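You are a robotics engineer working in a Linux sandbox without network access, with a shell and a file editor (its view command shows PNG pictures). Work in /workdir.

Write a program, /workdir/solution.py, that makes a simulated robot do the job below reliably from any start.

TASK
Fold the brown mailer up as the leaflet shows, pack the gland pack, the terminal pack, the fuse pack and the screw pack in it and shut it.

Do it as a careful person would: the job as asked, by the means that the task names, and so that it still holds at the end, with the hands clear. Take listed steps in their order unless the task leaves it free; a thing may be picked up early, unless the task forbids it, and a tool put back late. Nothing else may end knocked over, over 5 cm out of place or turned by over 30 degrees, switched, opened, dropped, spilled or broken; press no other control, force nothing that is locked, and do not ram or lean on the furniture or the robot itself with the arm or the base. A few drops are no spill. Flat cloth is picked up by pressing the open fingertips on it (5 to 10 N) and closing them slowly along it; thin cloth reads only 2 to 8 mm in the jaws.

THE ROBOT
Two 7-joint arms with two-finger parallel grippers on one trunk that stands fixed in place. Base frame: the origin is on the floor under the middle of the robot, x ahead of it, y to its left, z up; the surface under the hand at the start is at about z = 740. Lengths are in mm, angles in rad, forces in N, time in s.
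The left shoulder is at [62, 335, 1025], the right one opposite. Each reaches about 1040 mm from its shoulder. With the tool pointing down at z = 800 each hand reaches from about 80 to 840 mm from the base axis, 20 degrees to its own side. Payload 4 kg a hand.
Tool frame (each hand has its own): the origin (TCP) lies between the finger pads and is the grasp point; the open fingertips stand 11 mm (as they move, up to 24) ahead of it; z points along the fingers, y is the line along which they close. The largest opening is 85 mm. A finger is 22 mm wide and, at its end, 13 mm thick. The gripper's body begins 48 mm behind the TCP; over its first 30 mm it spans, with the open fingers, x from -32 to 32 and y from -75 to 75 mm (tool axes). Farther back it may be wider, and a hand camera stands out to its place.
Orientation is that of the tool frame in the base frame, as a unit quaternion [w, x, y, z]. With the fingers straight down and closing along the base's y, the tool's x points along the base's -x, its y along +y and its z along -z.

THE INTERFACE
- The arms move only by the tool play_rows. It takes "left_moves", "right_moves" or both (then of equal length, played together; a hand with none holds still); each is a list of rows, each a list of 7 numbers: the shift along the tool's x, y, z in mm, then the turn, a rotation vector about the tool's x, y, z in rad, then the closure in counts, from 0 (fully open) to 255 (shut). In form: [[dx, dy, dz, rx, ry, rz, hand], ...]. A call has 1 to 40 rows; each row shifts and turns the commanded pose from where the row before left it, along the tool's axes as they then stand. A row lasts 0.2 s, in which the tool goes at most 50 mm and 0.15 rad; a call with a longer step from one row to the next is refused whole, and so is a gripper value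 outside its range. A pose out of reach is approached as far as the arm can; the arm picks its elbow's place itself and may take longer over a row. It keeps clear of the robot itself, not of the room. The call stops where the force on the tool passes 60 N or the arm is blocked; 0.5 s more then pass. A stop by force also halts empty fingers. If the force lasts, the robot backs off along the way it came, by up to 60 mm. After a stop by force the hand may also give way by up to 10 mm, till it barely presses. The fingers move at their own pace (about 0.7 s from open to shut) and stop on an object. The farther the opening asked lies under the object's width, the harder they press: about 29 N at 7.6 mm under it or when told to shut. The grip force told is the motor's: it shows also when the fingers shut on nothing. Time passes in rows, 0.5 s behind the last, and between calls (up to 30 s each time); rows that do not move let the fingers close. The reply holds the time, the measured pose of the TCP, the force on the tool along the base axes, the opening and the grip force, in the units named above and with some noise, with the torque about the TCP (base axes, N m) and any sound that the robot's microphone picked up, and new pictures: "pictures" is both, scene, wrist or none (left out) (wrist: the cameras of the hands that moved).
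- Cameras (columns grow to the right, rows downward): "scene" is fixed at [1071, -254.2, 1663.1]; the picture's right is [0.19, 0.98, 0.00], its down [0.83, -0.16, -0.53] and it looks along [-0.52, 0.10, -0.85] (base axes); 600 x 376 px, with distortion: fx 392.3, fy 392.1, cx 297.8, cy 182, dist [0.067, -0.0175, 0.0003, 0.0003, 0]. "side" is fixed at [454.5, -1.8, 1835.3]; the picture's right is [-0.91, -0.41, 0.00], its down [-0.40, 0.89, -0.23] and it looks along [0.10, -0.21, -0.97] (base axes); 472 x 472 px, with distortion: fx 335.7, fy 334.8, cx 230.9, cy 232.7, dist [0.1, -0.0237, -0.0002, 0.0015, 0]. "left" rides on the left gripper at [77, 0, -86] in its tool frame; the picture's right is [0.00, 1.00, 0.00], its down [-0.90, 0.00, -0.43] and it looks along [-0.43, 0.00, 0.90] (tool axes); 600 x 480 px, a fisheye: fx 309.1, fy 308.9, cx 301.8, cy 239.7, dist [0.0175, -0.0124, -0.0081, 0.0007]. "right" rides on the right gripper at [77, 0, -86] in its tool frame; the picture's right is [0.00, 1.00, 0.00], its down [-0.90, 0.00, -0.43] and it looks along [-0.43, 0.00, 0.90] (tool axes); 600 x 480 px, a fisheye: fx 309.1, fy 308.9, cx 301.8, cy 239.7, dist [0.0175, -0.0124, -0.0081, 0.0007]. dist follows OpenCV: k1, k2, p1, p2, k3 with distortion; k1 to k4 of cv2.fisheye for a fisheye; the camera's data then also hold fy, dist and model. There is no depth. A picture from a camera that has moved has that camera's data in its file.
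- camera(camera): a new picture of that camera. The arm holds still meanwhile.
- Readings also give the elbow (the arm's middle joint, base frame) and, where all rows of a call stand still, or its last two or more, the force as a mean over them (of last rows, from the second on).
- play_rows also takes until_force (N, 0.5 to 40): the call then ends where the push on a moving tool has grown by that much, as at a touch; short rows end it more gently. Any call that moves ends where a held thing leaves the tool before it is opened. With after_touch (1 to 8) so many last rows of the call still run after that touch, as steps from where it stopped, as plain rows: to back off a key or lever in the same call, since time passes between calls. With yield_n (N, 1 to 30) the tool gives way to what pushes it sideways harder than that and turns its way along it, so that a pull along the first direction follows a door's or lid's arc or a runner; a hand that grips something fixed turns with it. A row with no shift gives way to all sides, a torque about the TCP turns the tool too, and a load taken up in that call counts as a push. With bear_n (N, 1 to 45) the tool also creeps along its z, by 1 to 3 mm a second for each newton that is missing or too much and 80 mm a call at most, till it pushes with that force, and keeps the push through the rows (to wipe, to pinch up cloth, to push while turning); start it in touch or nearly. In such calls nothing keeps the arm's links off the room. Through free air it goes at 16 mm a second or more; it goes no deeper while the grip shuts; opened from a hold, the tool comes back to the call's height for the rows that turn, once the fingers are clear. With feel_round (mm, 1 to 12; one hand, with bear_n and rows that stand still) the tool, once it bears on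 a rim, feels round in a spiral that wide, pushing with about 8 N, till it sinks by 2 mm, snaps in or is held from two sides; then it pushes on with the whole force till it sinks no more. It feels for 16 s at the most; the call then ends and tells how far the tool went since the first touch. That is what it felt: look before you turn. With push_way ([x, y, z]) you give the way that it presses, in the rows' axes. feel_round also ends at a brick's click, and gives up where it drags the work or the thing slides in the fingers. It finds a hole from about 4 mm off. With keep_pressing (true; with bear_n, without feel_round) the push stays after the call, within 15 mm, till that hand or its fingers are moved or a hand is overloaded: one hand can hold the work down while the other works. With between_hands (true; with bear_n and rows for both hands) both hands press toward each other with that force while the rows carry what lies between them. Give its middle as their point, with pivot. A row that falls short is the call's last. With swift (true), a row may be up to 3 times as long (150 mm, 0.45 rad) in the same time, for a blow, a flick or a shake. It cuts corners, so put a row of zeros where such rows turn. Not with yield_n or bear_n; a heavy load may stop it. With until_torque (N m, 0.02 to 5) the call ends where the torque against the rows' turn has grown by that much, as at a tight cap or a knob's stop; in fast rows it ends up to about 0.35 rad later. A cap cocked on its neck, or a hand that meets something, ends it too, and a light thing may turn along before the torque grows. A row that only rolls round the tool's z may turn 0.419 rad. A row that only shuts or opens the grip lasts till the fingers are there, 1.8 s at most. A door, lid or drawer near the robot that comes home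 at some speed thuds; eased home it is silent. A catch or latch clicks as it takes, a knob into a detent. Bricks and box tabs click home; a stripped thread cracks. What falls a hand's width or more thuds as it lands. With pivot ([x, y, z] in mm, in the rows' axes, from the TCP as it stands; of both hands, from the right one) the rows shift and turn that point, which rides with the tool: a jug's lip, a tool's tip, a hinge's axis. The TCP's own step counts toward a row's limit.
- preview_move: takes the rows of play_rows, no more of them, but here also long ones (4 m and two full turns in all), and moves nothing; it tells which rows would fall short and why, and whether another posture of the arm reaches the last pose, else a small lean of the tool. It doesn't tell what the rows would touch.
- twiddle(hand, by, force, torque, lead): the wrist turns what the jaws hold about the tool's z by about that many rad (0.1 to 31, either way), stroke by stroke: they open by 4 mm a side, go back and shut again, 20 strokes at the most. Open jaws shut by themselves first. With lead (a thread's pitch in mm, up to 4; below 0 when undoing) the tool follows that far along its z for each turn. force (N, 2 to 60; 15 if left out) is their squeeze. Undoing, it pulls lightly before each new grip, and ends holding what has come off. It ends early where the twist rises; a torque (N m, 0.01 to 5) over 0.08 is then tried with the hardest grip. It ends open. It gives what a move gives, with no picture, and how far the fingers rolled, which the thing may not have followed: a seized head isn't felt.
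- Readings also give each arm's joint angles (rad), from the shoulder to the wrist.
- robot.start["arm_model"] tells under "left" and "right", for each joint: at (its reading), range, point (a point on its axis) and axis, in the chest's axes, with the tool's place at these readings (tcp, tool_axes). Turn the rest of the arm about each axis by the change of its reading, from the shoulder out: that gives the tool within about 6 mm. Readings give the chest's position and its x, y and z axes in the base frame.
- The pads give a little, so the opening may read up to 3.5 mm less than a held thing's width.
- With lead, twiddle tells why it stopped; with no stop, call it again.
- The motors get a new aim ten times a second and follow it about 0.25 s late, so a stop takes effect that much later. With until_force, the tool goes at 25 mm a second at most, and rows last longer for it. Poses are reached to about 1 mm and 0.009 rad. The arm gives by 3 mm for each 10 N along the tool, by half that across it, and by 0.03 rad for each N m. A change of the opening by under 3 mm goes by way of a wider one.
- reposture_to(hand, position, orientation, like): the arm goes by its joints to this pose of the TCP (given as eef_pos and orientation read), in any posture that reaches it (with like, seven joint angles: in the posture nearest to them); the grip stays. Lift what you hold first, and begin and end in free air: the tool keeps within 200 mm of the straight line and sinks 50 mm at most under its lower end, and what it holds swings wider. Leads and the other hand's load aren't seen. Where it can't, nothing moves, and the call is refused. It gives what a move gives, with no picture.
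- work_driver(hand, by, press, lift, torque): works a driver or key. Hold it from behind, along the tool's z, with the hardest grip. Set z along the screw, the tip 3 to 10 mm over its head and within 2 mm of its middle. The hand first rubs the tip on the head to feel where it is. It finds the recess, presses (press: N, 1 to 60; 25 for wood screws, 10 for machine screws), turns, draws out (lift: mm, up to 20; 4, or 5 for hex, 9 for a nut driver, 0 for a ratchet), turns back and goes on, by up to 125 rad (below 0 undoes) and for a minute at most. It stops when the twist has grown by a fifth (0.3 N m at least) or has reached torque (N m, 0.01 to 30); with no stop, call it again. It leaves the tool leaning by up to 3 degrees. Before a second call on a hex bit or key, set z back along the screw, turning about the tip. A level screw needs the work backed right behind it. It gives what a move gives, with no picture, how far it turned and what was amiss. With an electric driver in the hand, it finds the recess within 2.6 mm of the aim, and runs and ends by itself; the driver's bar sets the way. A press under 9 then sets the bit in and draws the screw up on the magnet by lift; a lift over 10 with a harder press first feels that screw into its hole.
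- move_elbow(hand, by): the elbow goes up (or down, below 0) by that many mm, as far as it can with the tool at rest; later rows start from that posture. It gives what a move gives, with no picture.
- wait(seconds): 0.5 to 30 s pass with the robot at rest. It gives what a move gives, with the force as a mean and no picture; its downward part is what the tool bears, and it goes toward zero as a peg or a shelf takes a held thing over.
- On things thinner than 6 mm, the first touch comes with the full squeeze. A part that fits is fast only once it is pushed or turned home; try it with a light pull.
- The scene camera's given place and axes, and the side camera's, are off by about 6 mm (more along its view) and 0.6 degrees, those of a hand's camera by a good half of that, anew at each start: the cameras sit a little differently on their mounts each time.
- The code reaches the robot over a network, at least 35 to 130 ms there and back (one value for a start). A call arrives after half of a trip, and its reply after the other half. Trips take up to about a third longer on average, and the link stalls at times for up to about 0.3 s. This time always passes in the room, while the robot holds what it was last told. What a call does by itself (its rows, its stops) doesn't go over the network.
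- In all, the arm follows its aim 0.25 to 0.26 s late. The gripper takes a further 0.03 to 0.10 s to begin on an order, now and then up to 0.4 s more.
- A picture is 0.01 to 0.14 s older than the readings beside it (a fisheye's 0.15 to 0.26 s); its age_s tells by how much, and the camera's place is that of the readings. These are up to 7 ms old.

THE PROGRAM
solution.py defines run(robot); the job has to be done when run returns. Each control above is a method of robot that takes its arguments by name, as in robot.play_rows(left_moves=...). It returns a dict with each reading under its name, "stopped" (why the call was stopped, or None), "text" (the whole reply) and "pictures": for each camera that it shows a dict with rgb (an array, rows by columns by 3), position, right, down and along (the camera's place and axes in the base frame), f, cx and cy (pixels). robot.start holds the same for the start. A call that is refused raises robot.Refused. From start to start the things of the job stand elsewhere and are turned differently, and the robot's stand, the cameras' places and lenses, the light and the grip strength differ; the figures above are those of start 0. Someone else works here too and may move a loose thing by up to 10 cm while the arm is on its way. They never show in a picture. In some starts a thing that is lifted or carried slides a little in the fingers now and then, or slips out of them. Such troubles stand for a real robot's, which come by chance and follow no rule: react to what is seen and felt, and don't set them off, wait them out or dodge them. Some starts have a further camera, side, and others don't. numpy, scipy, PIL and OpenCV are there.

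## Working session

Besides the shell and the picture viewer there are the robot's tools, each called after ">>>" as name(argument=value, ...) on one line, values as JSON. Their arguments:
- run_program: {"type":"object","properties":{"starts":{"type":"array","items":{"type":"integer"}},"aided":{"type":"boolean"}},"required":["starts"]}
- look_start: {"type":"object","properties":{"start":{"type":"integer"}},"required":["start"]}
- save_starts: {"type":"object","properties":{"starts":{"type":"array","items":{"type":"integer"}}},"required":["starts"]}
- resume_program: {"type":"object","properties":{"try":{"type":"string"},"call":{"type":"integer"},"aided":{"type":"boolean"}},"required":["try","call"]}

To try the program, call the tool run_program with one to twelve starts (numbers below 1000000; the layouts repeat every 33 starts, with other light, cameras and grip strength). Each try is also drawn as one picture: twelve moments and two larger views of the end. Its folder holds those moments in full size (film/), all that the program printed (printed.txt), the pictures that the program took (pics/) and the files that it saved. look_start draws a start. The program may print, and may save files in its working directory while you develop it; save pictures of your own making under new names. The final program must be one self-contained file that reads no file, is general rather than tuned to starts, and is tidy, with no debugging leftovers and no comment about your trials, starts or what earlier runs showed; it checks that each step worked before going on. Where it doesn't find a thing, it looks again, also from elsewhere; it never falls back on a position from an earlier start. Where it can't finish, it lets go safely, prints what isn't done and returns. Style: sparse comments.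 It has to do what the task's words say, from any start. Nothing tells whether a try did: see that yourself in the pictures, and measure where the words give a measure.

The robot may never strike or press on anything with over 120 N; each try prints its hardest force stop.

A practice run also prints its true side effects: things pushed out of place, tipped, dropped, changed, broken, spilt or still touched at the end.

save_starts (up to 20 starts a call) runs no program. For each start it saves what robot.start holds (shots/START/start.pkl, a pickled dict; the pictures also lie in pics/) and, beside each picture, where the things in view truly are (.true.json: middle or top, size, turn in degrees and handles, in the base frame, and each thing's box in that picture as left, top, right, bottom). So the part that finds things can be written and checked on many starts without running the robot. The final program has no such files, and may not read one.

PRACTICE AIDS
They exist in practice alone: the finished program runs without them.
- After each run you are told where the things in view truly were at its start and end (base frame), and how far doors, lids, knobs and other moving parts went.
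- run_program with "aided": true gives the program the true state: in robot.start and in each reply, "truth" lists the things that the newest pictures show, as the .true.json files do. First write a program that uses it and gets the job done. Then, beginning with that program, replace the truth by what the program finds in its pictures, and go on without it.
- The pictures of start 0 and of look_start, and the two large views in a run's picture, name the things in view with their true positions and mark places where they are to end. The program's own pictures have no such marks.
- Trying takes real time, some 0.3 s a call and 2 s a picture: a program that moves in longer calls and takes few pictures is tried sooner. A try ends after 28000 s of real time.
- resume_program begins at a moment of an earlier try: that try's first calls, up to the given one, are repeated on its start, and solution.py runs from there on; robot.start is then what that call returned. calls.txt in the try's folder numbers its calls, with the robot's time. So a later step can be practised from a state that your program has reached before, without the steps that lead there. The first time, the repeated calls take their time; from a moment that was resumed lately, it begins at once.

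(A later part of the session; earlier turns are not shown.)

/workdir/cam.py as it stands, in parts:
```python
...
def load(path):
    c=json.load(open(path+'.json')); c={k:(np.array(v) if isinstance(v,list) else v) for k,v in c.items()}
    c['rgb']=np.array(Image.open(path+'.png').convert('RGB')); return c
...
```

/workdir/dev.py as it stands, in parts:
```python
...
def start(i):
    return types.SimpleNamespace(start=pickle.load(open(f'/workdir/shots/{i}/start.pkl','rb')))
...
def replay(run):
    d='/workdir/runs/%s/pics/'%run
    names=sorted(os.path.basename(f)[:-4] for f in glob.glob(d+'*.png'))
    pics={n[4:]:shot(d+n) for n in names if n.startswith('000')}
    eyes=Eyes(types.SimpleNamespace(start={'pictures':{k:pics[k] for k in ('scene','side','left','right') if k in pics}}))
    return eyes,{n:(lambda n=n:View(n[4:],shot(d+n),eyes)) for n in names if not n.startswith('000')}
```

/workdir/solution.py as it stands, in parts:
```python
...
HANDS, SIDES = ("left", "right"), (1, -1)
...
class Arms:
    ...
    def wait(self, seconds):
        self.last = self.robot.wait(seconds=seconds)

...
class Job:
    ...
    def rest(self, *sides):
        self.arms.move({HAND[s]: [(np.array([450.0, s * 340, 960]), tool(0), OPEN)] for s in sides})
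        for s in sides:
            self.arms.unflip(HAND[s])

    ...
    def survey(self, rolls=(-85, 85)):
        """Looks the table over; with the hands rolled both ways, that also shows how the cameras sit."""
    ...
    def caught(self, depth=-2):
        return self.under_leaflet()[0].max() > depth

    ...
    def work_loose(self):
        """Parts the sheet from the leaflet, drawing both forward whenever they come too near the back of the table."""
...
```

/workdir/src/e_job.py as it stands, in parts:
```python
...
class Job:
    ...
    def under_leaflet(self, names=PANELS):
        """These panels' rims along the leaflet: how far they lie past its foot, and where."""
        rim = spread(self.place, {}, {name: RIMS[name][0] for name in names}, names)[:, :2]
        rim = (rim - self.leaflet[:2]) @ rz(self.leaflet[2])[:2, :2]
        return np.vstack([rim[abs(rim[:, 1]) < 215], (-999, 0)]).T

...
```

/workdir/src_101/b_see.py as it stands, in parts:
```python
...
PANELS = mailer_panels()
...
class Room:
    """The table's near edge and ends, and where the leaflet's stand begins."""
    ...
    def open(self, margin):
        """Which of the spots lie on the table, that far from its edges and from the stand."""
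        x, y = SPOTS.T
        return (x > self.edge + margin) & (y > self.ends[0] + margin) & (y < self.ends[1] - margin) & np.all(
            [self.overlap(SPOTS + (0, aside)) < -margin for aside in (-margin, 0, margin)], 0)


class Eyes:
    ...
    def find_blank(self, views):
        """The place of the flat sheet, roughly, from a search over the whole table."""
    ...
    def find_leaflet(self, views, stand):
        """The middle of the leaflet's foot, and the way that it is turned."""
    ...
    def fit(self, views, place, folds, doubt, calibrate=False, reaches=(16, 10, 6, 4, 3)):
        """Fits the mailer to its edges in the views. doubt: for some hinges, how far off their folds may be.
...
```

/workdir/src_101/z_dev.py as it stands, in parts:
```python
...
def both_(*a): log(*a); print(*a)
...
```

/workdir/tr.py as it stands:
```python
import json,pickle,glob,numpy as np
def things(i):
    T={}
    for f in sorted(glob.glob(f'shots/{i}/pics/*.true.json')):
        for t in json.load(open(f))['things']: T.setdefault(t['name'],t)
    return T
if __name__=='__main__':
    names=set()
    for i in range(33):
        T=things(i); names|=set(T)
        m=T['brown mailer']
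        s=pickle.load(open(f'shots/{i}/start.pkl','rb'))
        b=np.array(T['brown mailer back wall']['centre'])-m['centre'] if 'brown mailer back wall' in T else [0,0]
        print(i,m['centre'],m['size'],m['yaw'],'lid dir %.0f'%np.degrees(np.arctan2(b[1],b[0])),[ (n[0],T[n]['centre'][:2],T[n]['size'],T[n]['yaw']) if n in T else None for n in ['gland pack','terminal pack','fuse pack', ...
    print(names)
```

View /workdir/v/a.png

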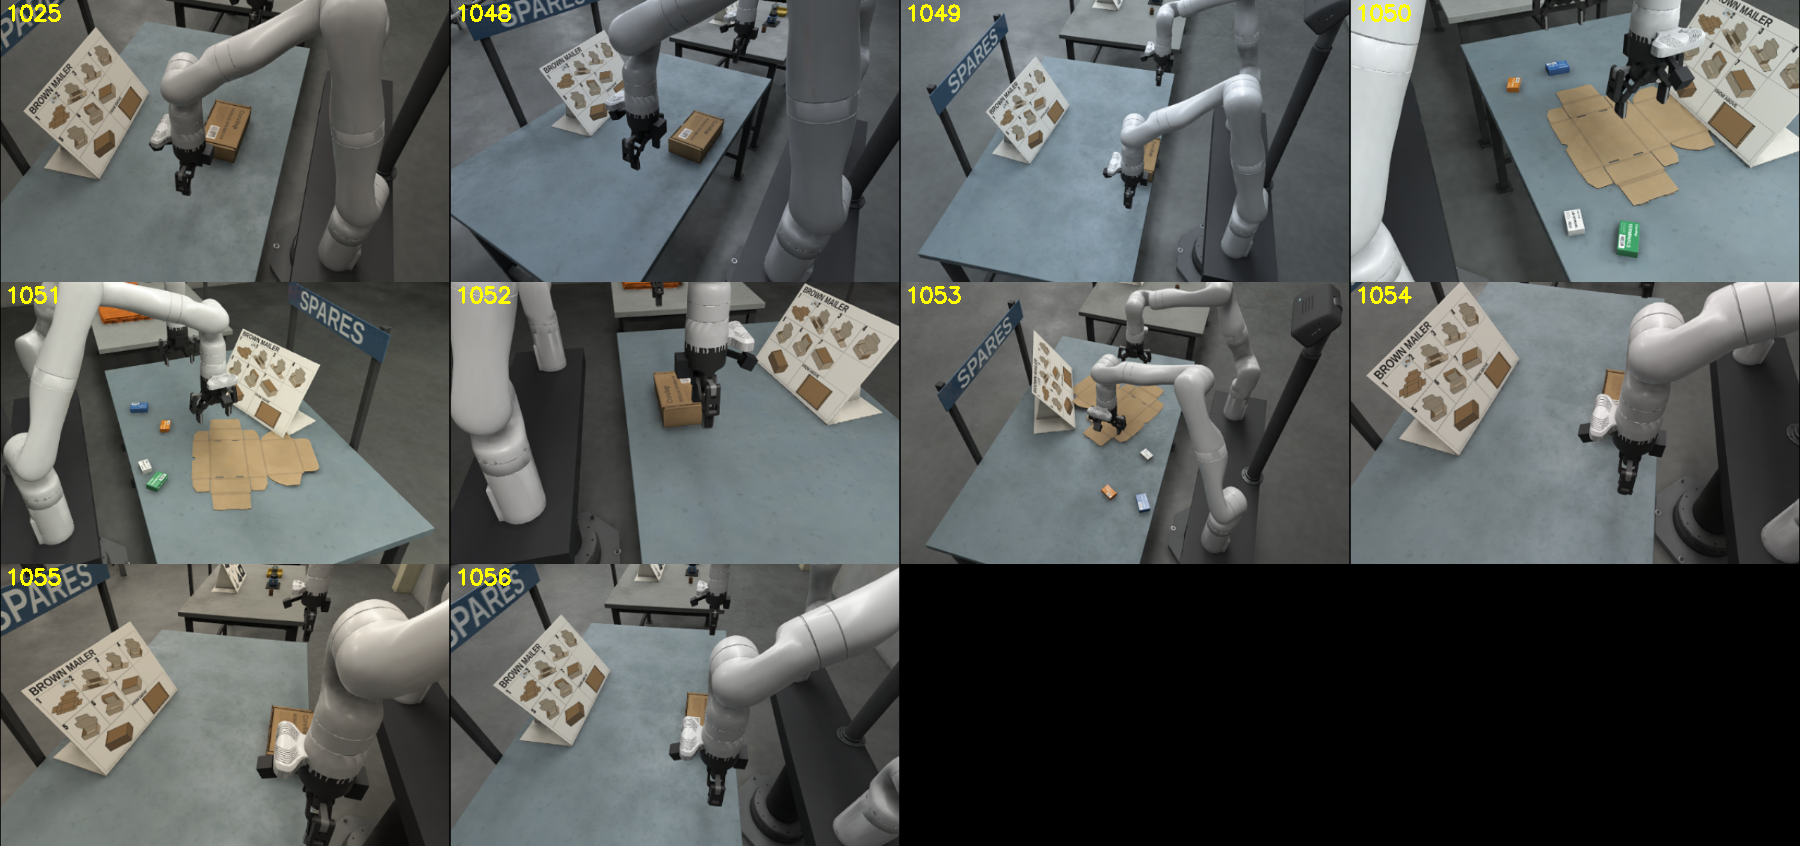

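View /workdir/runs/102_start1053/film.png

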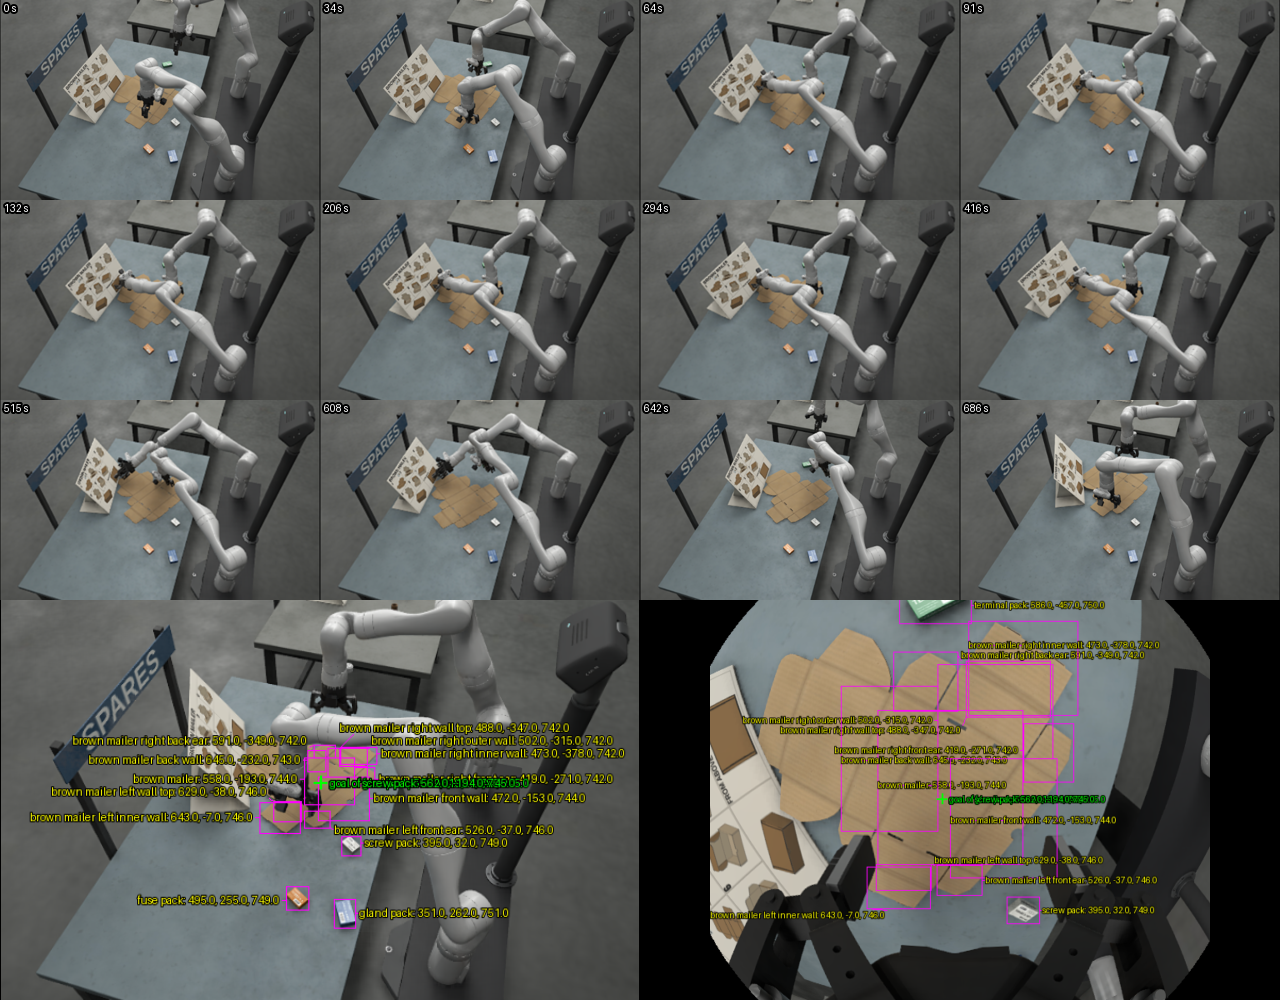

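```bash
cd /workdir && cat > /tmp/c.py <<'E'
import sys; sys.path.insert(0,'/workdir')
exec(open('/workdir/dev.py').read())
run=sys.argv[1]
eyes,V=replay(run)
first=eyes.first
place=eyes.find_blank(first); room=Room(first,place)
names=sorted(V)
J=Job.__new__(Job); J.folder=types.SimpleNamespace()
groups=[];
for n in names:
    k=int(n[:3])
    if groups and k==int(groups[-1][-1][:3])+1: groups[-1].append(n)
    else: groups.append([n])
print(run)
for g in groups:
    if len(g)<3 or not g[0].endswith('left'): continue
    views=[V[n]() for n in g]
    J.place=eyes.fit(views,eyes.find_blank(views),{}, {})[0]
    J.leaflet=eyes.find_leaflet(views,Room(views,J.place).stand)
    d={n:J.under_leaflet([n]) for n in PANELS}
    print(g[0],J.place,J.leaflet,[(n,round(v[0].max()),round(v[1][v[0]>0].min()),round(v[1][v[0]>0].max())) for n,v in d.items() if v[0].max()>0])
E
for r in 102_start1053 102_start1050 102_start1051 101_start1024; do timeout 200 python3 /tmp/c.py $r > /tmp/o_$r.txt 2>&1 & done; wait; cat /tmp/o_10*.txt; nproc; ls runs | grep -E "^09[5-9]" | tr '\n' ' '
```

```text
101_start1024
013_left [ 588.54 -137.38   14.71] [777.  -22.5   9. ] [(('inner', 1), 36, -123, -3)]
050_left [ 681.93 -136.83   13.82] [879. -30.  -2.] [(('inner', 1), 47, -121, 6)]
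116_left [ 672.01 -153.5    14.24] [867.4 -51.   -3.8] [(('inner', 1), 51, -117, 12)]
135_left [ 675.65 -132.42    6.54] [862.  -52.5  -0.8] [(('inner', 1), 55, -119, 5)]
153_left [ 683.78 -132.87    1.46] [859.4 -67.5   1.7] [(('inner', 1), 60, -122, 0)]
171_left [ 694.72 -136.4     0.87] [869.5 -75.    0.7] [(('inner', 1), 62, -120, 2)]
206_left [ 716.54 -142.41   -0.37] [896.   -86.25  -1.  ] [(('inner', 1), 59, -118, 3)]
223_left [ 727.78 -144.38    1.7 ] [902.5  -78.75   1.  ] [(('inner', 1), 62, -121, 0)]
102_start1050
013_left [546.16 -57.48 270.85] [791.   -87.75   1.  ] [('lid', 7, -60, 128), ('tuck', 64, -54, 122), (('wing', -1), 0, 129, 129)]
086_left [565.27 -53.21 269.93] [821.6 -90.   -0.5] [('tuck', 52, -51, 125)]
149_left [589.74 -53.52 268.31] [845.5 -97.5  -2. ] [('tuck', 52, -52, 125)]
223_left [581.55 -54.93 269.6 ] [839.  -90.   -0.3] [('tuck', 51, -55, 121)]
293_left [575.83 -55.48 268.96] [831.4  -93.75  -1.7 ] [('tuck', 53, -54, 122)]
350_left [605.69 -54.83 269.7 ] [864.   -87.75  -0.2 ] [('tuck', 50, -56, 120)]
102_start1051
013_left [ 580.54 -214.3   247.85] [805.    9.   10.3] [(('wing', -1), 9, -214, -173)]
085_left [ 609.68 -214.59  249.36] [816.   15.   11.5] [(('wing', -1), 21, -211, -169)]
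147_left [ 635.83 -215.85  250.59] [830.5  15.   13.5] [(('wing', -1), 26, -210, -165)]
231_left [ 624.33 -221.07  252.78] [795.1  15.   18.8] [(('wing', -1), 31, -213, -161)]
335_left [ 628.39 -216.3   251.21] [798.9   11.25  18.5 ] [(('wing', -1), 34, -212, -159)]
102_start1053
013_left [ 582.11 -106.36  253.  ] [857.   -41.25  -6.  ] [('tuck', 49, -211, -57)]
194_left [596.47 -57.11 235.35] [876.6 -82.5   4.5] [('tuck', 9, -96, -68)]
272_left [607.71 -68.32 231.89] [ 882.5 -120.     3. ] [('tuck', 10, -92, -55)]
313_left [ 557.44 -188.05  244.2 ] [ 839.5 -210.    24. ] [('tuck', 9, -58, -26), (('wing', -1), 8, 44, 63)]
2
095_start17 095_start2 095_start23 095_start30 095_start6 096_start110 096_start111 097_start34 097_start35 097_start39 097_start50 097_start56 097_start60 097_start61 097_start63 098_start1000 098_start1001 098_start1002 098_start1003 098_start1004 098_start1005 098_start1006 098_start1007 098_start1008 098_start1009 098_start1010 098_start1011 099_start1012 099_start1013 099_start1014 099_start1015 099_start1016 099_start1017 099_start1018 099_start1019 099_start1020 099_start1021 099_start1022 099_start1023 
```

```bash
cd /workdir && cat src/z_dev.py mk.py; for r in 095_start30 095_start23 097_start63 097_start56; do echo == $r; grep -hE "DEPTH|FLAP|PURCHASE|AGAIN" runs/$r/log.txt | head -22 | cut -c1-150; done; sed -n '168,176p' runs/102_start1053/calls.txt
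```

```text
import time, pickle, base64
np.set_printoptions(suppress=True, precision=1, linewidth=220)
SHORT = {'front wall': 'F', 'back wall': 'B', 'lid': 'L', 'tuck flap': 'T'}
def short(n):
    n = n[13:]
    return SHORT.get(n) or n[0] + ''.join(w[0].upper() for w in n.split()[1:])
def angles(r): return {short(t['name']): t['now'] for t in r.get('truth', []) if 'now' in t}
def truth(r, name='brown mailer'):
    for t in r.get('truth', []):
        if t['name'] == name: return t
I=lambda a: '('+' '.join('%.1f'%x for x in a)+')'
def log(*a): print(*a, file=open('log.txt', 'a'))
def show(f, tag):
    r = f.arms.last; m = truth(r)
    ex = [l[:90] for l in r['text'].split('\n') if not l.startswith(('left', 'right', 'chest', 'time_s', 'stopped', 'stops so', 'pictures'))]
    tag.startswith('AGAIN') and print(tag[:110], 't%.0f' % r['time_s']); log(tag, 't%.0f' % r['time_s'], ' '.join('%s=%.0f' % kv for kv in sorted(angles(r).items()) if abs(kv[1]) > 0.9), '|',
          m and '%d,%d,%d y%d t%d' % (*m['centre'], m['yaw'], m['tilt']), *[x for s in SIDES for x in ('|', I(f.where(s)), I(f.felt(s)))], *ex)
def both_(*a): log(*a); print(*a)
Folder.show = show
SEEN = {}
def look(self, *cameras):
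    out = []
    for camera in cameras:
        r = self.robot.camera(camera=camera); out.append(View(camera, r['pictures'][camera], self))
        SEEN.update({t['name']: t for t in r.get('truth', [])})
    return out
Eyes.look = look
def nick(n): return {'front':'F','back':'B','lid':'L','tuck':'T'}.get(n) or ('l' if n[1]>0 else 'r')+{'front ear':'FE','back ear':'BE','wing':'W','outer':'OW','top':'WT','inner':'IW'}[n[0]]
def report(j, tag):
    m = SEEN.get('brown mailer'); d = j.eyes.debug
    log('SEE', tag, 't%.0f' % j.arms.last['time_s'], I(j.place), m and 'err '+I([*(j.place[:2]-m['centre'][:2]), wrap(j.place[2]-m['yaw'])]), 'n%d res%.2f u%s' % (len(d[1]), np.median(abs(d[1])), I(d[2][:3])),
        ' '.join('%s=%.0f' % (nick(k), v) for k, v in j.folds.items() if v != round(v)), '| true', ' '.join('%s=%.0f' % kv for kv in sorted(angles({'truth': SEEN.values()}).items()) if abs(kv[1]) > 0.9))
    SEEN.clear()
def report_pack(j, pack, place, score, misfit):
    m = SEEN.get(pack)
    log('PACK', pack[0], 't%.0f' % j.arms.last['time_s'], I(place), m and 'err '+I([*(place[:2]-m['centre'][:2]), wrap(place[2]-m['yaw'], 180)]), 'score %.2f misfit %.2f' % (score, misfit))
    SEEN.clear()
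def report_push(j, pusher, holder, way, p0, h0):
    a = j.arms; m = truth(a.last)
    log('push t%.0f at %.1f hold %.1f' % (a.last['time_s'], way @ (a.pose(pusher)[0] - p0), way @ (a.pose(holder)[0] - h0)), 'F%.0f,%.0f H%.0f,%.0f' % (-way @ a.force(pusher), a.force(pusher)[2], way @ a.force(holder), a.force(holder)[2]), m and '%d,%d y%d' % (*m['centre'][:2], m['yaw']))
Job.report, Job.report_pack, Job.report_push = report, report_pack, report_push
def mark(j, name):
    a, e = j.arms, j.eyes
    st = dict(job={k: v for k, v in vars(j).items() if k not in ('arms', 'eyes', 'folder', 'room')}, room=vars(j.room) if hasattr(j, 'room') else {}, aim=a.aim, grip=a.grip, place=j.place, mounts=e.mounts, table=e.table, fixed=e.fixed, model=a.model)
    print('@', name, a.last['time_s'], base64.b64encode(pickle.dumps(st)).decode(), file=open('marks.txt', 'a'))
class Spy:
    def __init__(s, robot): s.r = robot; s.start = robot.start; s.Refused = robot.Refused
    def __getattr__(s, name):
        def call(**k):
            r = getattr(s.r, name)(**k)
            if name != 'camera':
                print(name, '%.1f' % r['time_s'], *[x for h in HANDS for x in ('|', np.int32(r[h + '_eef_pos']), ' '.join('%.2f' % q for q in r[h + '_joint angles']), 'o%.1f' % r[h + '_opening'])], r['stopped'] or '',
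                      *[l[:200] for l in r['text'].split('\n') if not l.startswith(('left', 'right', 'chest', 'time_s', 'stopped', 'stops so', 'pictures'))], file=open('joints.txt', 'a'))
            return r
        return call
def run(robot):
    robot = Spy(robot)
    names = [n for n, _ in STAGES]; first = 0
    if RESUME:
        first = names.index(RESUME[0]); st = pickle.loads(base64.b64decode(RESUME[1]))
        j = Job.__new__(Job); j.arms = a = Arms(robot); j.seen = {}; j.eyes = e = Eyes.__new__(Eyes); j.folder = Folder(a); e.robot = robot
        j.room = Room.__new__(Room); vars(j.room).update(st.get('room', {})); vars(j).update(st['job']); a.aim, a.grip, a.model, j.place, e.mounts, e.table, e.fixed = (st[k] for k in ('aim', 'grip', 'model', 'place', 'mounts', 'table', 'fixed'))
        for h in HANDS:
            if np.linalg.norm(a.aim[h][0] - a.pose(h)[0]) > 40: a.aim[h], a.grip[h] = a.pose(h), counts(min(85, a.opening(h)))
    else: j = Job(robot)
    try:
        for n, fn in STAGES[first:]:
            mark(j, n); log('--', n)
            if n == STOP: break
            fn(j)
        else: mark(j, 'end')
        print('reached', n)
    except (Trouble, Lost, robot.Refused) as e:
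        both_('TROUBLE in', n, e); j.folder.show('at'); log(j.arms.last['left_joint angles'], j.arms.last['right_joint angles'])
import sys,glob
a=sys.argv[1:]; stop=None
if a and a[-1].startswith('stop='): stop=a.pop()[5:]
res=None
if a:
    d='runs/'+a[0] if '_' in a[0] else glob.glob('runs/%03d_*'%int(a[0]))[0]; stage=a[1]; want=a[2] if len(a)>2 else stage
    mf=glob.glob(d+'/**/marks.txt',recursive=True)[0]
    l=[x for x in open(mf) if x.startswith('@ '+want+' ')][-1].split()
    res=(stage,l[3])
    calls=[x.split() for x in open(d+'/calls.txt')]
    print('try',d[5:],'call',[c[0] for c in calls if abs(float(c[1])-float(l[2]))<0.06])
src=''.join(open(f).read() for f in sorted(glob.glob('src/*.py')))+open('e1.py').read()+f'\nRESUME={res!r}\nSTOP={stop!r}\n'
compile(src,'solution.py','exec'); open('solution.py','w').write(src)
== 095_start30
DEPTH 55 (853.9 -32.2 -6.3) (584.0 -102.0 252.0) t22
DEPTH 51 (853.9 -32.2 -6.3) (579.7 -106.2 252.5) t22
DEPTH 51 (853.9 -32.2 -6.3) (579.7 -106.2 252.5) t22
FLAP tuck middle -126 swing 0.00
PURCHASE across -126 cost 4 1 (485.6 -118.4) (840.1 -157.4)
DEPTH -10 (981.6 -33.8 -23.7) (598.7 -95.5 258.6) t495
DEPTH -3 (983.1 -26.2 -24.3) (602.0 -96.0 260.0) t510
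DEPTH -6 (983.1 -26.2 -24.3) (600.1 -95.5 258.7) t510
AGAIN the gland pack isn't held as it should be t531 lFE=1 rFE=1 | 600,-94,742 y-101 t0 | (-301.2 -314.0 8.1) (0.0 0.0 0.0) | (-269.3 -99.6 196.1) (0.
DEPTH 1 (979.5 -26.2 -24.5) (602.0 -96.0 260.0) t610
DEPTH -211 (981.9 -18.8 -24.5) (512.0 6.0 188.0) t649
DEPTH -204 (981.9 -18.8 -24.8) (506.0 0.0 180.0) t686
DEPTH -287 (983.0 -18.8 -23.7) (506.0 0.0 92.0) t730
AGAIN stopped in row 11 (right hand): the force on the tool changed by as much as was asked; the commanded pose now lies on the row's line, as far alo
== 095_start23
DEPTH 58 (751.6 -127.5 -13.0) (518.0 -54.0 288.0) t18
DEPTH 58 (751.6 -127.5 -13.0) (517.8 -53.5 287.7) t18
DEPTH 58 (751.6 -127.5 -13.0) (517.8 -53.5 287.7) t18
FLAP tuck middle 119 swing -0.24
PURCHASE across 119 cost -1 1 (465.4 61.4) (778.5 -11.2)
DEPTH 56 (931.5 -197.2 -7.2) (683.8 -114.2 285.0) t192
DEPTH 56 (931.5 -197.2 -7.2) (683.8 -114.2 285.0) t192
DEPTH 37 (1005.6 -196.5 -27.0) (765.1 -91.9 275.7) t214
DEPTH 37 (1005.6 -196.5 -27.0) (765.1 -91.9 275.7) t214
DEPTH 37 (1005.6 -196.5 -27.0) (765.1 -91.9 275.7) t214
DEPTH 32 (1007.1 -210.0 -43.7) (807.5 -42.0 262.4) t242
DEPTH 32 (1007.1 -210.0 -43.7) (807.5 -42.0 262.4) t242
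DEPTH 32 (1007.1 -210.0 -43.7) (807.5 -42.0 262.4) t242
DEPTH 53 (775.6 -243.8 -39.5) (575.5 -94.5 260.9) t273
FLAP tuck middle 86 swing -0.18
PURCHASE across 86 cost -0 1 (571.7 33.0) (830.0 -177.7)
DEPTH 34 (911.5 -307.5 -38.3) (671.2 -193.0 267.3) t315
DEPTH 34 (911.5 -307.5 -38.3) (671.2 -193.0 267.3) t315
DEPTH 45 (739.5 -157.5 -36.5) (507.8 -41.6 265.3) t344
FLAP tuck middle 57 swing -0.13
PURCHASE across 161 cost -2 1 (559.1 169.0) (835.1 -28.3)
DEPTH 20 (771.5 -176.2 -65.5) (534.2 -43.5 264.1) t422
== 097_start63
DEPTH 51 (856.0 -30.0 -5.0) (584.0 -102.0 252.0) t18
DEPTH 47 (856.0 -30.0 -5.0) (579.4 -100.7 252.9) t18
DEPTH 46 (813.5 -33.8 -5.0) (536.3 -104.5 253.1) t48
FLAP tuck middle -122 swing 0.08
PURCHASE across -122 cost 0 -1 (486.4 -127.8) (802.9 -155.2)
DEPTH -44 (946.5 -63.8 -15.7) (565.3 -107.5 252.2) t421
DEPTH -43 (948.6 -48.8 -15.5) (566.0 -102.0 252.0) t435
DEPTH -44 (948.6 -48.8 -15.5) (564.7 -104.6 252.1) t435
DEPTH -39 (944.9 -52.5 -16.8) (566.0 -102.0 252.0) t521
DEPTH -203 (947.9 -46.5 -16.3) (500.0 12.0 196.0) t556
DEPTH -205 (948.5 -45.0 -15.5) (500.0 0.0 184.0) t586
DEPTH -290 (950.0 -47.2 -15.5) (500.0 0.0 92.0) t618
== 097_start56
DEPTH 42 (757.1 -132.8 -14.5) (512.0 -54.0 288.0) t21
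DEPTH 47 (757.1 -132.8 -14.5) (514.0 -54.1 286.4) t21
DEPTH 47 (757.1 -132.8 -14.5) (514.0 -54.1 286.4) t21
FLAP tuck middle 113 swing -0.13
PURCHASE across 113 cost -1 1 (464.2 61.9) (785.5 -22.9)
DEPTH 24 (1003.5 -201.0 -22.0) (739.4 -125.3 281.6) t214
DEPTH 24 (1003.5 -201.0 -22.0) (739.4 -125.3 281.6) t214
DEPTH 39 (837.5 -150.0 -18.0) (586.7 -77.7 284.0) t244
FLAP tuck middle 92 swing -0.08
PURCHASE across 92 cost -0 1 (550.6 42.4) (866.0 -62.3)
DEPTH 30 (1001.9 -195.0 -20.0) (740.4 -118.1 280.7) t279
DEPTH 30 (1001.9 -195.0 -20.0) (740.4 -118.1 280.7) t279
DEPTH 43 (827.0 -152.2 -20.3) (579.1 -72.6 279.8) t307
FLAP tuck middle 83 swing -0.09
PURCHASE across 187 cost 5 1 (577.6 135.2) (891.9 23.2)
DEPTH 27 (1050.0 -112.5 -28.2) (741.8 -117.8 276.3) t343
DEPTH 27 (1050.0 -112.5 -28.2) (741.8 -117.8 276.3) t343
DEPTH 45 (828.5 -159.0 -21.0) (582.1 -72.1 277.2) t373
FLAP tuck middle 80 swing -0.07
PURCHASE across 80 cost 1 1 (524.7 47.0) (857.0 -84.6)
DEPTH 31 (995.0 -225.0 -23.7) (737.5 -126.3 274.0) t408
DEPTH 31 (995.0 -225.0 -23.7) (737.5 -126.3 274.0) t408
168 455.8 s play_rows
169 457.4 s play_rows
170 459.3 s play_rows
171 461.7 s play_rows
172 464.3 s play_rows
173 464.4 s camera
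174 464.5 s camera
175 464.6 s camera
176 464.6 s camera
```

```bash
cd /workdir && sed -n '/^class Eyes/,/def look/p' src/b_see.py && cat > mkx.py <<'E'
import glob,pickle,base64,sys
model=pickle.load(open(glob.glob('shots/*/start.pkl')[0],'rb'))['arm_model']
src=''.join(open(f).read() for f in sorted(glob.glob('src/*.py')))+f'''
MODEL=pickle.loads(base64.b64decode({base64.b64encode(pickle.dumps(model)).decode()!r}))
def run(robot):
    robot = Spy(robot)
    pics = {{}}
    for c in ('scene', 'side', 'left', 'right'):
        with suppress(robot.Refused): pics[c] = robot.camera(camera=c)['pictures'][c]
    robot.start = dict(robot.wait(seconds=0.5), pictures=pics, arm_model=MODEL)
    j = Job(robot)
    try:
        j.rest(*SIDES); j.survey([85]); j.caught(); j.work_loose(); print('FREED', j.arms.last['time_s'])
    except (Trouble, Lost, robot.Refused) as e:
        both_('TROUBLE', e)
'''
compile(src,'solution.py','exec'); open('solution.py','w').write(src)
E
python3 mkx.py
```

```text
class Eyes:
    """Finds things in the pictures, and learns how each camera really sits on its mount."""

    def __init__(self, robot):
        self.robot, self.table = robot, {}
        self.mounts = {camera: np.zeros(6) for camera in ("scene", "side", *HANDS)}
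        self.first = [View(camera, shot, self) for camera, shot in robot.start["pictures"].items()]
        self.fixed = [view.camera for view in self.first if view.camera not in HANDS]

    def look(self, *cameras):
```

>>> resume_program(try="102_start1053", call=273, aided=true)

```text
start 1053: the program ran to its end; ended at 766 s after 61 calls; force stops 2, the hardest at 70 N; side effects: none; picture: runs/103_start1053/film.png
truly, at the start (base frame, mm): brown mailer middle [580.0, -104.0, 742.0], turned -107.0 degrees; gland pack middle [351.0, 262.0, 751.0], turned 119.0 degrees; brown mailer inside top [584.0, -105.0, 744.0], turned -107.0 degrees; terminal pack middle [586.0, -457.0, 750.0], turned -147.0 degrees; fuse pack middle [495.0, 255.0, 749.0], turned 150.0 degrees; screw pack middle [395.0, 32.0, 749.0], turned -33.0 degrees; brown mailer left front ear middle [527.0, 47.0, 742.0], turned to 0.2 degrees (shut 90.0, open 0.0); brown mailer left inner wall middle [639.0, 91.0, 742.0], turned to 0.0 degrees (shut 90.0, open 0.0); brown mailer left wall top middle [629.0, 59.0, 742.0], turned to 0.0 degrees (shut 90.0, open 0.0); brown mailer left outer wall middle [619.0, 25.0, 742.0], turned to 0.1 degrees (shut 90.0, open 0.0); brown mailer right inner wall middle [520.0, -299.0, 743.0], turned to -0.0 degrees (shut 90.0, open 0.0); brown mailer right wall top middle [530.0, -266.0, 743.0], turned to -0.0 degrees (shut 90.0, open 0.0); brown mailer front wall middle [489.0, -76.0, 742.0], turned to 0.0 degrees (shut 90.0, open 0.0); brown mailer right front ear middle [452.0, -199.0, 742.0], turned to -0.0 degrees (shut 90.0, open 0.0); brown mailer right outer wall middle [541.0, -233.0, 743.0], turned to -0.1 degrees (shut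 90.0, open 0.0); brown mailer left back ear middle [708.0, -8.0, 742.0], turned to 0.0 degrees (shut 90.0, open 0.0)
truly, at the end (base frame, mm): brown mailer middle [481.0, -165.0, 741.0], turned -113.0 degrees; gland pack middle [351.0, 262.0, 751.0], turned 119.0 degrees; brown mailer inside top [485.0, -167.0, 743.0], turned -113.0 degrees; terminal pack middle [586.0, -457.0, 750.0], turned -147.0 degrees; fuse pack middle [495.0, 255.0, 749.0], turned 150.0 degrees; screw pack middle [395.0, 32.0, 749.0], turned -33.0 degrees; brown mailer right outer wall middle [429.0, -289.0, 742.0], turned to 0.0 degrees (shut 90.0, open 0.0); brown mailer right back ear middle [518.0, -320.0, 742.0], turned to 0.2 degrees (shut 90.0, open 0.0); brown mailer right wall top middle [416.0, -322.0, 742.0], turned to 0.4 degrees (shut 90.0, open 0.0); brown mailer back wall middle [570.0, -202.0, 742.0], turned to 0.0 degrees (shut 90.0, open 0.0); brown mailer right inner wall middle [402.0, -353.0, 742.0], turned to 0.0 degrees (shut 90.0, open 0.0); brown mailer left inner wall middle [560.0, 23.0, 742.0], turned to 0.1 degrees (shut 90.0, open 0.0); brown mailer left front ear middle [444.0, -10.0, 742.0], turned to 0.6 degrees (shut 90.0, open 0.0); brown mailer left wall top middle [547.0, -8.0, 742.0], turned to 0.0 degrees (shut 90.0, open 0.0); brown mailer right front ear middle [345.0, -247.0, 742.0], turned to 0.5 degrees (shut 90.0, open 0.0); brown mailer right lid wing middle [612.0, -345.0, 742.0], turned to 0.5 degrees (shut 90.0, open 0.0)
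truly, parts that move: brown mailer left front ear turns from 90 (shut) to 0 (open) degrees: 0.2 at the start, 0.2 to 1.5 on the way, 0.6 at the end; brown mailer left inner wall turns from 90 (shut) to 0 (open) degrees: 0 at the start, 0 to 0.3 on the way, 0.1 at the end; brown mailer left wall top turns from 90 (shut) to 0 (open) degrees: 0 at the start, -0.1 to 0.1 on the way, 0 at the end; brown mailer left outer wall turns from 90 (shut) to 0 (open) degrees: 0.1 at the start, -0.4 to 0.4 on the way, 0.1 at the end; brown mailer right inner wall turns from 90 (shut) to 0 (open) degrees: -0 at the start, -0 to 0.1 on the way, 0 at the end; brown mailer right wall top turns from 90 (shut) to 0 (open) degrees: -0 at the start, -0 to 0.6 on the way, 0.4 at the end; brown mailer front wall turns from 90 (shut) to 0 (open) degrees: 0 at the start, -0.1 to 0.5 on the way, 0.2 at the end; brown mailer right front ear turns from 90 (shut) to 0 (open) degrees: -0 at the start, -0 to 1 on the way, 0.5 at the end
FREED 765.5
```

```bash
cd /workdir && cp final_102.py solution.py && cut -c1-190 runs/103_start1053/log.txt
```

```text
SEE survey t689 (533.8 -160.0 245.9) err (1.8 -3.0 -0.1) n1135 res0.93 u(0.2 0.3 0.1)  | true 
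ROOM 305 (np.int64(-650), np.int64(585)) 880 -51.0
SPOT [360. 260.] [500. 255.] [395.  30.]
DEPTH -57 (934.0 -90.0 -13.7) (533.8 -160.0 245.9) t689
SEE glance t700 (534.2 -154.8 245.0) err (2.2 2.2 -1.0) n668 res0.90 u(0.2 0.3 0.1)  | true 
down t703  | 532,-157,742 y-114 t0 | (-182.6 -87.8 0.1) (-1.3 -1.7 5.8) | (-181.6 86.6 -0.2) (-0.8 -1.5 5.4)
squeeze t705  | 532,-157,742 y-114 t0 | (-172.2 -77.3 -0.1) (-5.1 -6.9 7.2) | (-172.9 80.0 -0.1) (-6.5 5.5 6.0)
carried t706  | 484,-162,742 y-113 t0 | (-147.4 -120.2 -0.1) (-8.7 -1.1 5.0) | (-196.3 38.1 0.0) (-5.1 5.9 6.8)
FLAP tuck middle -154 swing 0.92
PURCHASE across -154 cost 3 1 (527.3 -160.6) (847.5 -239.5)
SEE glance t711 (482.0 -163.5 247.5) err (2.0 -0.5 0.5) n824 res1.00 u(0.3 0.4 0.1)  | true 
held t717  | 481,-164,741 y-113 t0 | (-8.0 36.3 5.2) (-5.0 -8.0 25.6) | (-278.2 177.4 214.9) (0.1 0.1 0.2)
push t722 at 5.9 hold 1.7 F0,-0 H-9,33 481,-165 y-113
push t723 at 26.0 hold 1.7 F0,-0 H-9,33 481,-165 y-113
push t724 at 46.2 hold 1.8 F-0,-0 H-9,33 481,-165 y-113
push t726 at 58.3 hold 1.8 F8,2 H-8,33 481,-165 y-113
push t727 at 58.8 hold 1.9 F21,5 H-8,32 481,-165 y-113
push t728 at 59.2 hold 1.9 F24,6 H-7,32 481,-165 y-113
push t735 at 59.7 hold 2.1 F26,7 H-7,32 481,-165 y-113
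SEE survey t751 (483.4 -168.2 247.2) err (2.4 -3.2 0.2) n1145 res1.07 u(0.2 0.3 0.1)  | true 
ROOM 305 (np.int64(-650), np.int64(585)) 885 -104.0
SPOT [360. 260.] [500. 250.] [395.  30.]
DEPTH -102 (927.0 -90.0 -12.0) (483.4 -168.2 247.2) t751
DEPTH -101 (925.5 -90.0 -12.5) (482.0 -168.0 248.0) t766
SEE survey t766 (481.1 -166.5 247.1) err (0.1 -1.5 0.1) n1514 res0.13 u(0.2 0.2 0.1)  | true 
ROOM 300 (np.int64(-650), np.int64(620)) 880 -103.0
SPOT [355. 255.] [500. 250.] [395.  30.]
DEPTH -102 (925.5 -90.0 -12.5) (481.1 -166.5 247.1) t766
```

```bash
cd /workdir && cmp solution.py final_102.py
```

```text
(no output)
```

>>> run_program(starts=[1036,1037,1038,1039,1040,1041,1042,1043,1044,1045,1046,1047])

```text
start 1036: the program ran to its end; ended at 650 s after 359 calls; force stops 0; side effects: none; picture: runs/104_start1036/film.png
truly, at the start (base frame, mm): brown mailer middle [675.0, 100.0, 741.0], turned 97.0 degrees; gland pack middle [732.0, 377.0, 751.0], turned -51.0 degrees; brown mailer inside top [671.0, 100.0, 743.0], turned 97.0 degrees; terminal pack middle [564.0, -339.0, 750.0], turned 5.0 degrees; fuse pack middle [528.0, 341.0, 749.0], turned -80.0 degrees; screw pack middle [600.0, -181.0, 749.0], turned -57.0 degrees; brown mailer right lid wing middle [471.0, 191.0, 741.0], turned to 0.0 degrees (shut 90.0, open 0.0); brown mailer right back ear middle [566.0, 216.0, 741.0], turned to 0.0 degrees (shut 90.0, open 0.0); brown mailer right wall top middle [654.0, 269.0, 741.0], turned to 0.0 degrees (shut 90.0, open 0.0); brown mailer right inner wall middle [650.0, 303.0, 741.0], turned to 0.0 degrees (shut 90.0, open 0.0); brown mailer lid middle [487.0, 77.0, 741.0], turned to -0.0 degrees (shut 90.0, open 0.0);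 brown mailer right outer wall middle [658.0, 234.0, 741.0], turned to 0.0 degrees (shut 90.0, open 0.0); brown mailer back wall middle [580.0, 88.0, 741.0], turned to -0.0 degrees (shut 90.0, open 0.0); brown mailer tuck flap middle [398.0, 65.0, 741.0], turned to -0.0 degrees (shut 90.0, open 0.0); brown mailer left lid wing middle [501.0, -38.0, 741.0], turned to 0.0 degrees (shut 90.0, open 0.0); brown mailer left back ear middle [598.0, -39.0, 741.0], turned to 0.0 degrees (shut 90.0, open 0.0)
truly, at the end (base frame, mm): brown mailer middle [469.0, 2.0, 741.0], turned 89.0 degrees; brown mailer left wall top middle [468.0, -99.0, 804.0], turned to 92.4 degrees (shut 90.0, open 0.0); brown mailer right wall top middle [469.0, 102.0, 804.0], turned to 92.2 degrees (shut 90.0, open 0.0); brown mailer left outer wall middle [468.0, -102.0, 773.0], turned to 89.6 degrees (shut 90.0, open 0.0); brown mailer right outer wall middle [469.0, 105.0, 773.0], turned to 89.6 degrees (shut 90.0, open 0.0); brown mailer left lid wing middle [465.0, -91.0, 781.0], turned to 88.9 degrees (shut 90.0, open 0.0); brown mailer left inner wall middle [468.0, -95.0, 773.0], turned to 87.0 degrees (shut 90.0, open 0.0); brown mailer right lid wing middle [467.0, 94.0, 781.0], turned to 89.0 degrees (shut 90.0, open 0.0); brown mailer right inner wall middle [469.0, 98.0, 773.0], turned to 87.2 degrees (shut 90.0, open 0.0); brown mailer right front ear middle [504.0, 101.0, 771.0], turned to 89.6 degrees (shut 90.0, open 0.0); brown mailer lid middle [464.0, 2.0, 804.0], turned to 92.4 degrees (shut 90.0, open 0.0); brown mailer back wall middle [403.0, 2.0, 773.0], turned to 87.6 degrees (shut 90.0, open 0.0); brown mailer tuck flap middle [528.0, 1.0, 776.0], turned to 87.1 degrees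 (shut 90.0, open 0.0); brown mailer front wall middle [532.0, 1.0, 773.0], turned to 91.2 degrees (shut 90.0, open 0.0)
truly, parts that move: brown mailer right lid wing turns from 90 (shut) to 0 (open) degrees: 0 at the start, -0.1 to 94.5 on the way, 89 at the end; brown mailer right back ear turns from 90 (shut) to 0 (open) degrees: 0 at the start, -46.2 to 158.5 on the way, 89.5 at the end; brown mailer right wall top turns from 90 (shut) to 0 (open) degrees: 0 at the start, 0 to 98.3 on the way, 92.2 at the end; brown mailer right inner wall turns from 90 (shut) to 0 (open) degrees: 0 at the start, 0 to 109.4 on the way, 87.2 at the end; brown mailer lid turns from 90 (shut) to 0 (open) degrees: -0 at the start, -1.4 to 92.4 on the way, 92.4 at the end; brown mailer right outer wall turns from 90 (shut) to 0 (open) degrees: 0 at the start, 0 to 90.5 on the way, 89.6 at the end; brown mailer back wall turns from 90 (shut) to 0 (open) degrees: -0 at the start, -0.1 to 152.4 on the way, 87.6 at the end; brown mailer tuck flap turns from 90 (shut) to 0 (open) degrees: -0 at the start, -0 to 130.8 on the way, 87.1 at the end
The mailer is folded, packed and shut.

start 1037: the program ran to its end; ended at 738 s after 412 calls; force stops 0; side effects: none; picture: runs/104_start1037/film.png
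truly, at the start (base frame, mm): brown mailer middle [437.0, -38.0, 741.0], turned -96.0 degrees; gland pack middle [496.0, 247.0, 751.0], turned 35.0 degrees; brown mailer inside top [441.0, -39.0, 743.0], turned -96.0 degrees; terminal pack middle [546.0, -385.0, 750.0], turned 39.0 degrees; fuse pack middle [529.0, 384.0, 749.0], turned -34.0 degrees; screw pack middle [570.0, -290.0, 749.0], turned -126.0 degrees; brown mailer right back ear middle [517.0, -177.0, 741.0], turned to 0.0 degrees (shut 90.0, open 0.0); brown mailer left inner wall middle [459.0, 164.0, 741.0], turned to 0.0 degrees (shut 90.0, open 0.0); brown mailer right lid wing middle [614.0, -174.0, 741.0], turned to 0.0 degrees (shut 90.0, open 0.0); brown mailer right inner wall middle [415.0, -241.0, 741.0], turned to 0.0 degrees (shut 90.0, open 0.0); brown mailer right wall top middle [419.0, -207.0, 741.0], turned to 0.0 degrees (shut 90.0, open 0.0); brown mailer left wall top middle [455.0, 130.0, 741.0], turned to 0.0 degrees (shut 90.0, open 0.0); brown mailer right outer wall middle [422.0, -173.0, 741.0], turned to 0.0 degrees (shut 90.0, open 0.0); brown mailer left outer wall middle [452.0, 96.0, 741.0], turned to 0.0 degrees (shut 90.0, open 0.0); brown mailer left back ear middle [545.0, 79.0, 741.0], turned to 0.0 degrees (shut 90.0, open 0.0); brown mailer left front ear middle [357.0, 100.0, 741.0], turned to -0.0 degrees (shut 90.0, open 0.0)
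truly, at the end (base frame, mm): brown mailer middle [467.0, -2.0, 741.0], turned 91.0 degrees; brown mailer left wall top middle [469.0, -102.0, 804.0], turned to 90.5 degrees (shut 90.0, open 0.0); brown mailer right wall top middle [466.0, 99.0, 805.0], turned to 89.7 degrees (shut 90.0, open 0.0); brown mailer left outer wall middle [469.0, -105.0, 773.0], turned to 89.6 degrees (shut 90.0, open 0.0); brown mailer left lid wing middle [465.0, -94.0, 781.0], turned to 88.2 degrees (shut 90.0, open 0.0); brown mailer right outer wall middle [466.0, 102.0, 773.0], turned to 89.6 degrees (shut 90.0, open 0.0); brown mailer left inner wall middle [469.0, -98.0, 773.0], turned to 89.7 degrees (shut 90.0, open 0.0); brown mailer right lid wing middle [462.0, 91.0, 781.0], turned to 89.0 degrees (shut 90.0, open 0.0); brown mailer right inner wall middle [466.0, 95.0, 774.0], turned to 89.7 degrees (shut 90.0, open 0.0); brown mailer right front ear middle [501.0, 99.0, 771.0], turned to 89.6 degrees (shut 90.0, open 0.0); brown mailer lid middle [462.0, -2.0, 805.0], turned to 92.9 degrees (shut 90.0, open 0.0); brown mailer back wall middle [402.0, -3.0, 773.0], turned to 86.6 degrees (shut 90.0, open 0.0); brown mailer tuck flap middle [526.0, -1.0, 777.0], turned to 86.4 degrees (shut 90.0, open 0.0); brown mailer front wall middle [531.0, -1.0, 773.0], turned to 91.2 degrees (shut 90.0, open 0.0)
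truly, parts that move: brown mailer right back ear turns from 90 (shut) to 0 (open) degrees: 0 at the start, -27.8 to 159.4 on the way, 89.5 at the end; brown mailer left inner wall turns from 90 (shut) to 0 (open) degrees: 0 at the start, 0 to 109.5 on the way, 89.7 at the end; brown mailer right lid wing turns from 90 (shut) to 0 (open) degrees: 0 at the start, -0.4 to 94.4 on the way, 89 at the end; brown mailer right inner wall turns from 90 (shut) to 0 (open) degrees: 0 at the start, -0.2 to 109.7 on the way, 89.7 at the end; brown mailer right wall top turns from 90 (shut) to 0 (open) degrees: 0 at the start, 0 to 98 on the way, 89.7 at the end; brown mailer left wall top turns from 90 (shut) to 0 (open) degrees: 0 at the start, -0.4 to 98.2 on the way, 90.5 at the end; brown mailer right outer wall turns from 90 (shut) to 0 (open) degrees: 0 at the start, -0.1 to 90.5 on the way, 89.6 at the end; brown mailer left outer wall turns from 90 (shut) to 0 (open) degrees: 0 at the start, 0 to 90.5 on the way, 89.6 at the end
The mailer is folded, packed and shut.

start 1038: the program ran to its end; ended at 702 s after 392 calls; force stops 0; side effects: none; picture: runs/104_start1038/film.png
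truly, at the start (base frame, mm): brown mailer middle [584.0, -179.0, 741.0], turned 39.0 degrees; gland pack middle [524.0, 319.0, 751.0], turned -113.0 degrees; brown mailer inside top [581.0, -176.0, 743.0], turned 39.0 degrees; terminal pack middle [451.0, -450.0, 750.0], turned 124.0 degrees; fuse pack middle [686.0, 201.0, 749.0], turned 5.0 degrees; screw pack middle [563.0, -421.0, 749.0], turned -121.0 degrees; brown mailer left front ear middle [543.0, -334.0, 741.0], turned to -0.0 degrees (shut 90.0, open 0.0); brown mailer left inner wall middle [425.0, -308.0, 741.0], turned to 0.0 degrees (shut 90.0, open 0.0); brown mailer left wall top middle [452.0, -286.0, 741.0], turned to 0.0 degrees (shut 90.0, open 0.0); brown mailer left outer wall middle [479.0, -264.0, 741.0], turned to 0.0 degrees (shut 90.0, open 0.0); brown mailer tuck flap middle [408.0, 38.0, 741.0], turned to -0.0 degrees (shut 90.0, open 0.0); brown mailer right lid wing middle [553.0, 42.0, 741.0], turned to 0.0 degrees (shut 90.0, open 0.0); brown mailer lid middle [464.0, -32.0, 741.0], turned to 0.0 degrees (shut 90.0, open 0.0); brown mailer front wall middle [644.0, -253.0, 741.0], turned to 0.0 degrees (shut 90.0, open 0.0); brown mailer left back ear middle [424.0, -187.0, 741.0], turned to 0.0 degrees (shut 90.0, open 0.0); brown mailer back wall middle [523.0, -105.0, 741.0], turned to -0.0 degrees (shut 90.0, open 0.0)
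truly, at the end (base frame, mm): brown mailer middle [467.0, 1.0, 741.0], turned 91.0 degrees; brown mailer right wall top middle [465.0, 101.0, 804.0], turned to 92.0 degrees (shut 90.0, open 0.0); brown mailer left wall top middle [468.0, -99.0, 804.0], turned to 92.2 degrees (shut 90.0, open 0.0); brown mailer right outer wall middle [465.0, 104.0, 773.0], turned to 89.6 degrees (shut 90.0, open 0.0); brown mailer left outer wall middle [468.0, -103.0, 773.0], turned to 89.6 degrees (shut 90.0, open 0.0); brown mailer right lid wing middle [461.0, 93.0, 781.0], turned to 89.0 degrees (shut 90.0, open 0.0); brown mailer left lid wing middle [464.0, -92.0, 781.0], turned to 88.7 degrees (shut 90.0, open 0.0); brown mailer right inner wall middle [465.0, 97.0, 773.0], turned to 87.4 degrees (shut 90.0, open 0.0); brown mailer left inner wall middle [468.0, -96.0, 773.0], turned to 87.4 degrees (shut 90.0, open 0.0); brown mailer right front ear middle [500.0, 102.0, 771.0], turned to 89.6 degrees (shut 90.0, open 0.0); brown mailer lid middle [461.0, 1.0, 805.0], turned to 93.2 degrees (shut 90.0, open 0.0); brown mailer back wall middle [401.0, 0.0, 773.0], turned to 86.7 degrees (shut 90.0, open 0.0); brown mailer tuck flap middle [526.0, 2.0, 777.0], turned to 86.1 degrees (shut 90.0, open 0.0); brown mailer front wall middle [530.0, 2.0, 773.0], turned to 91.2 degrees (shut 90.0, open 0.0)
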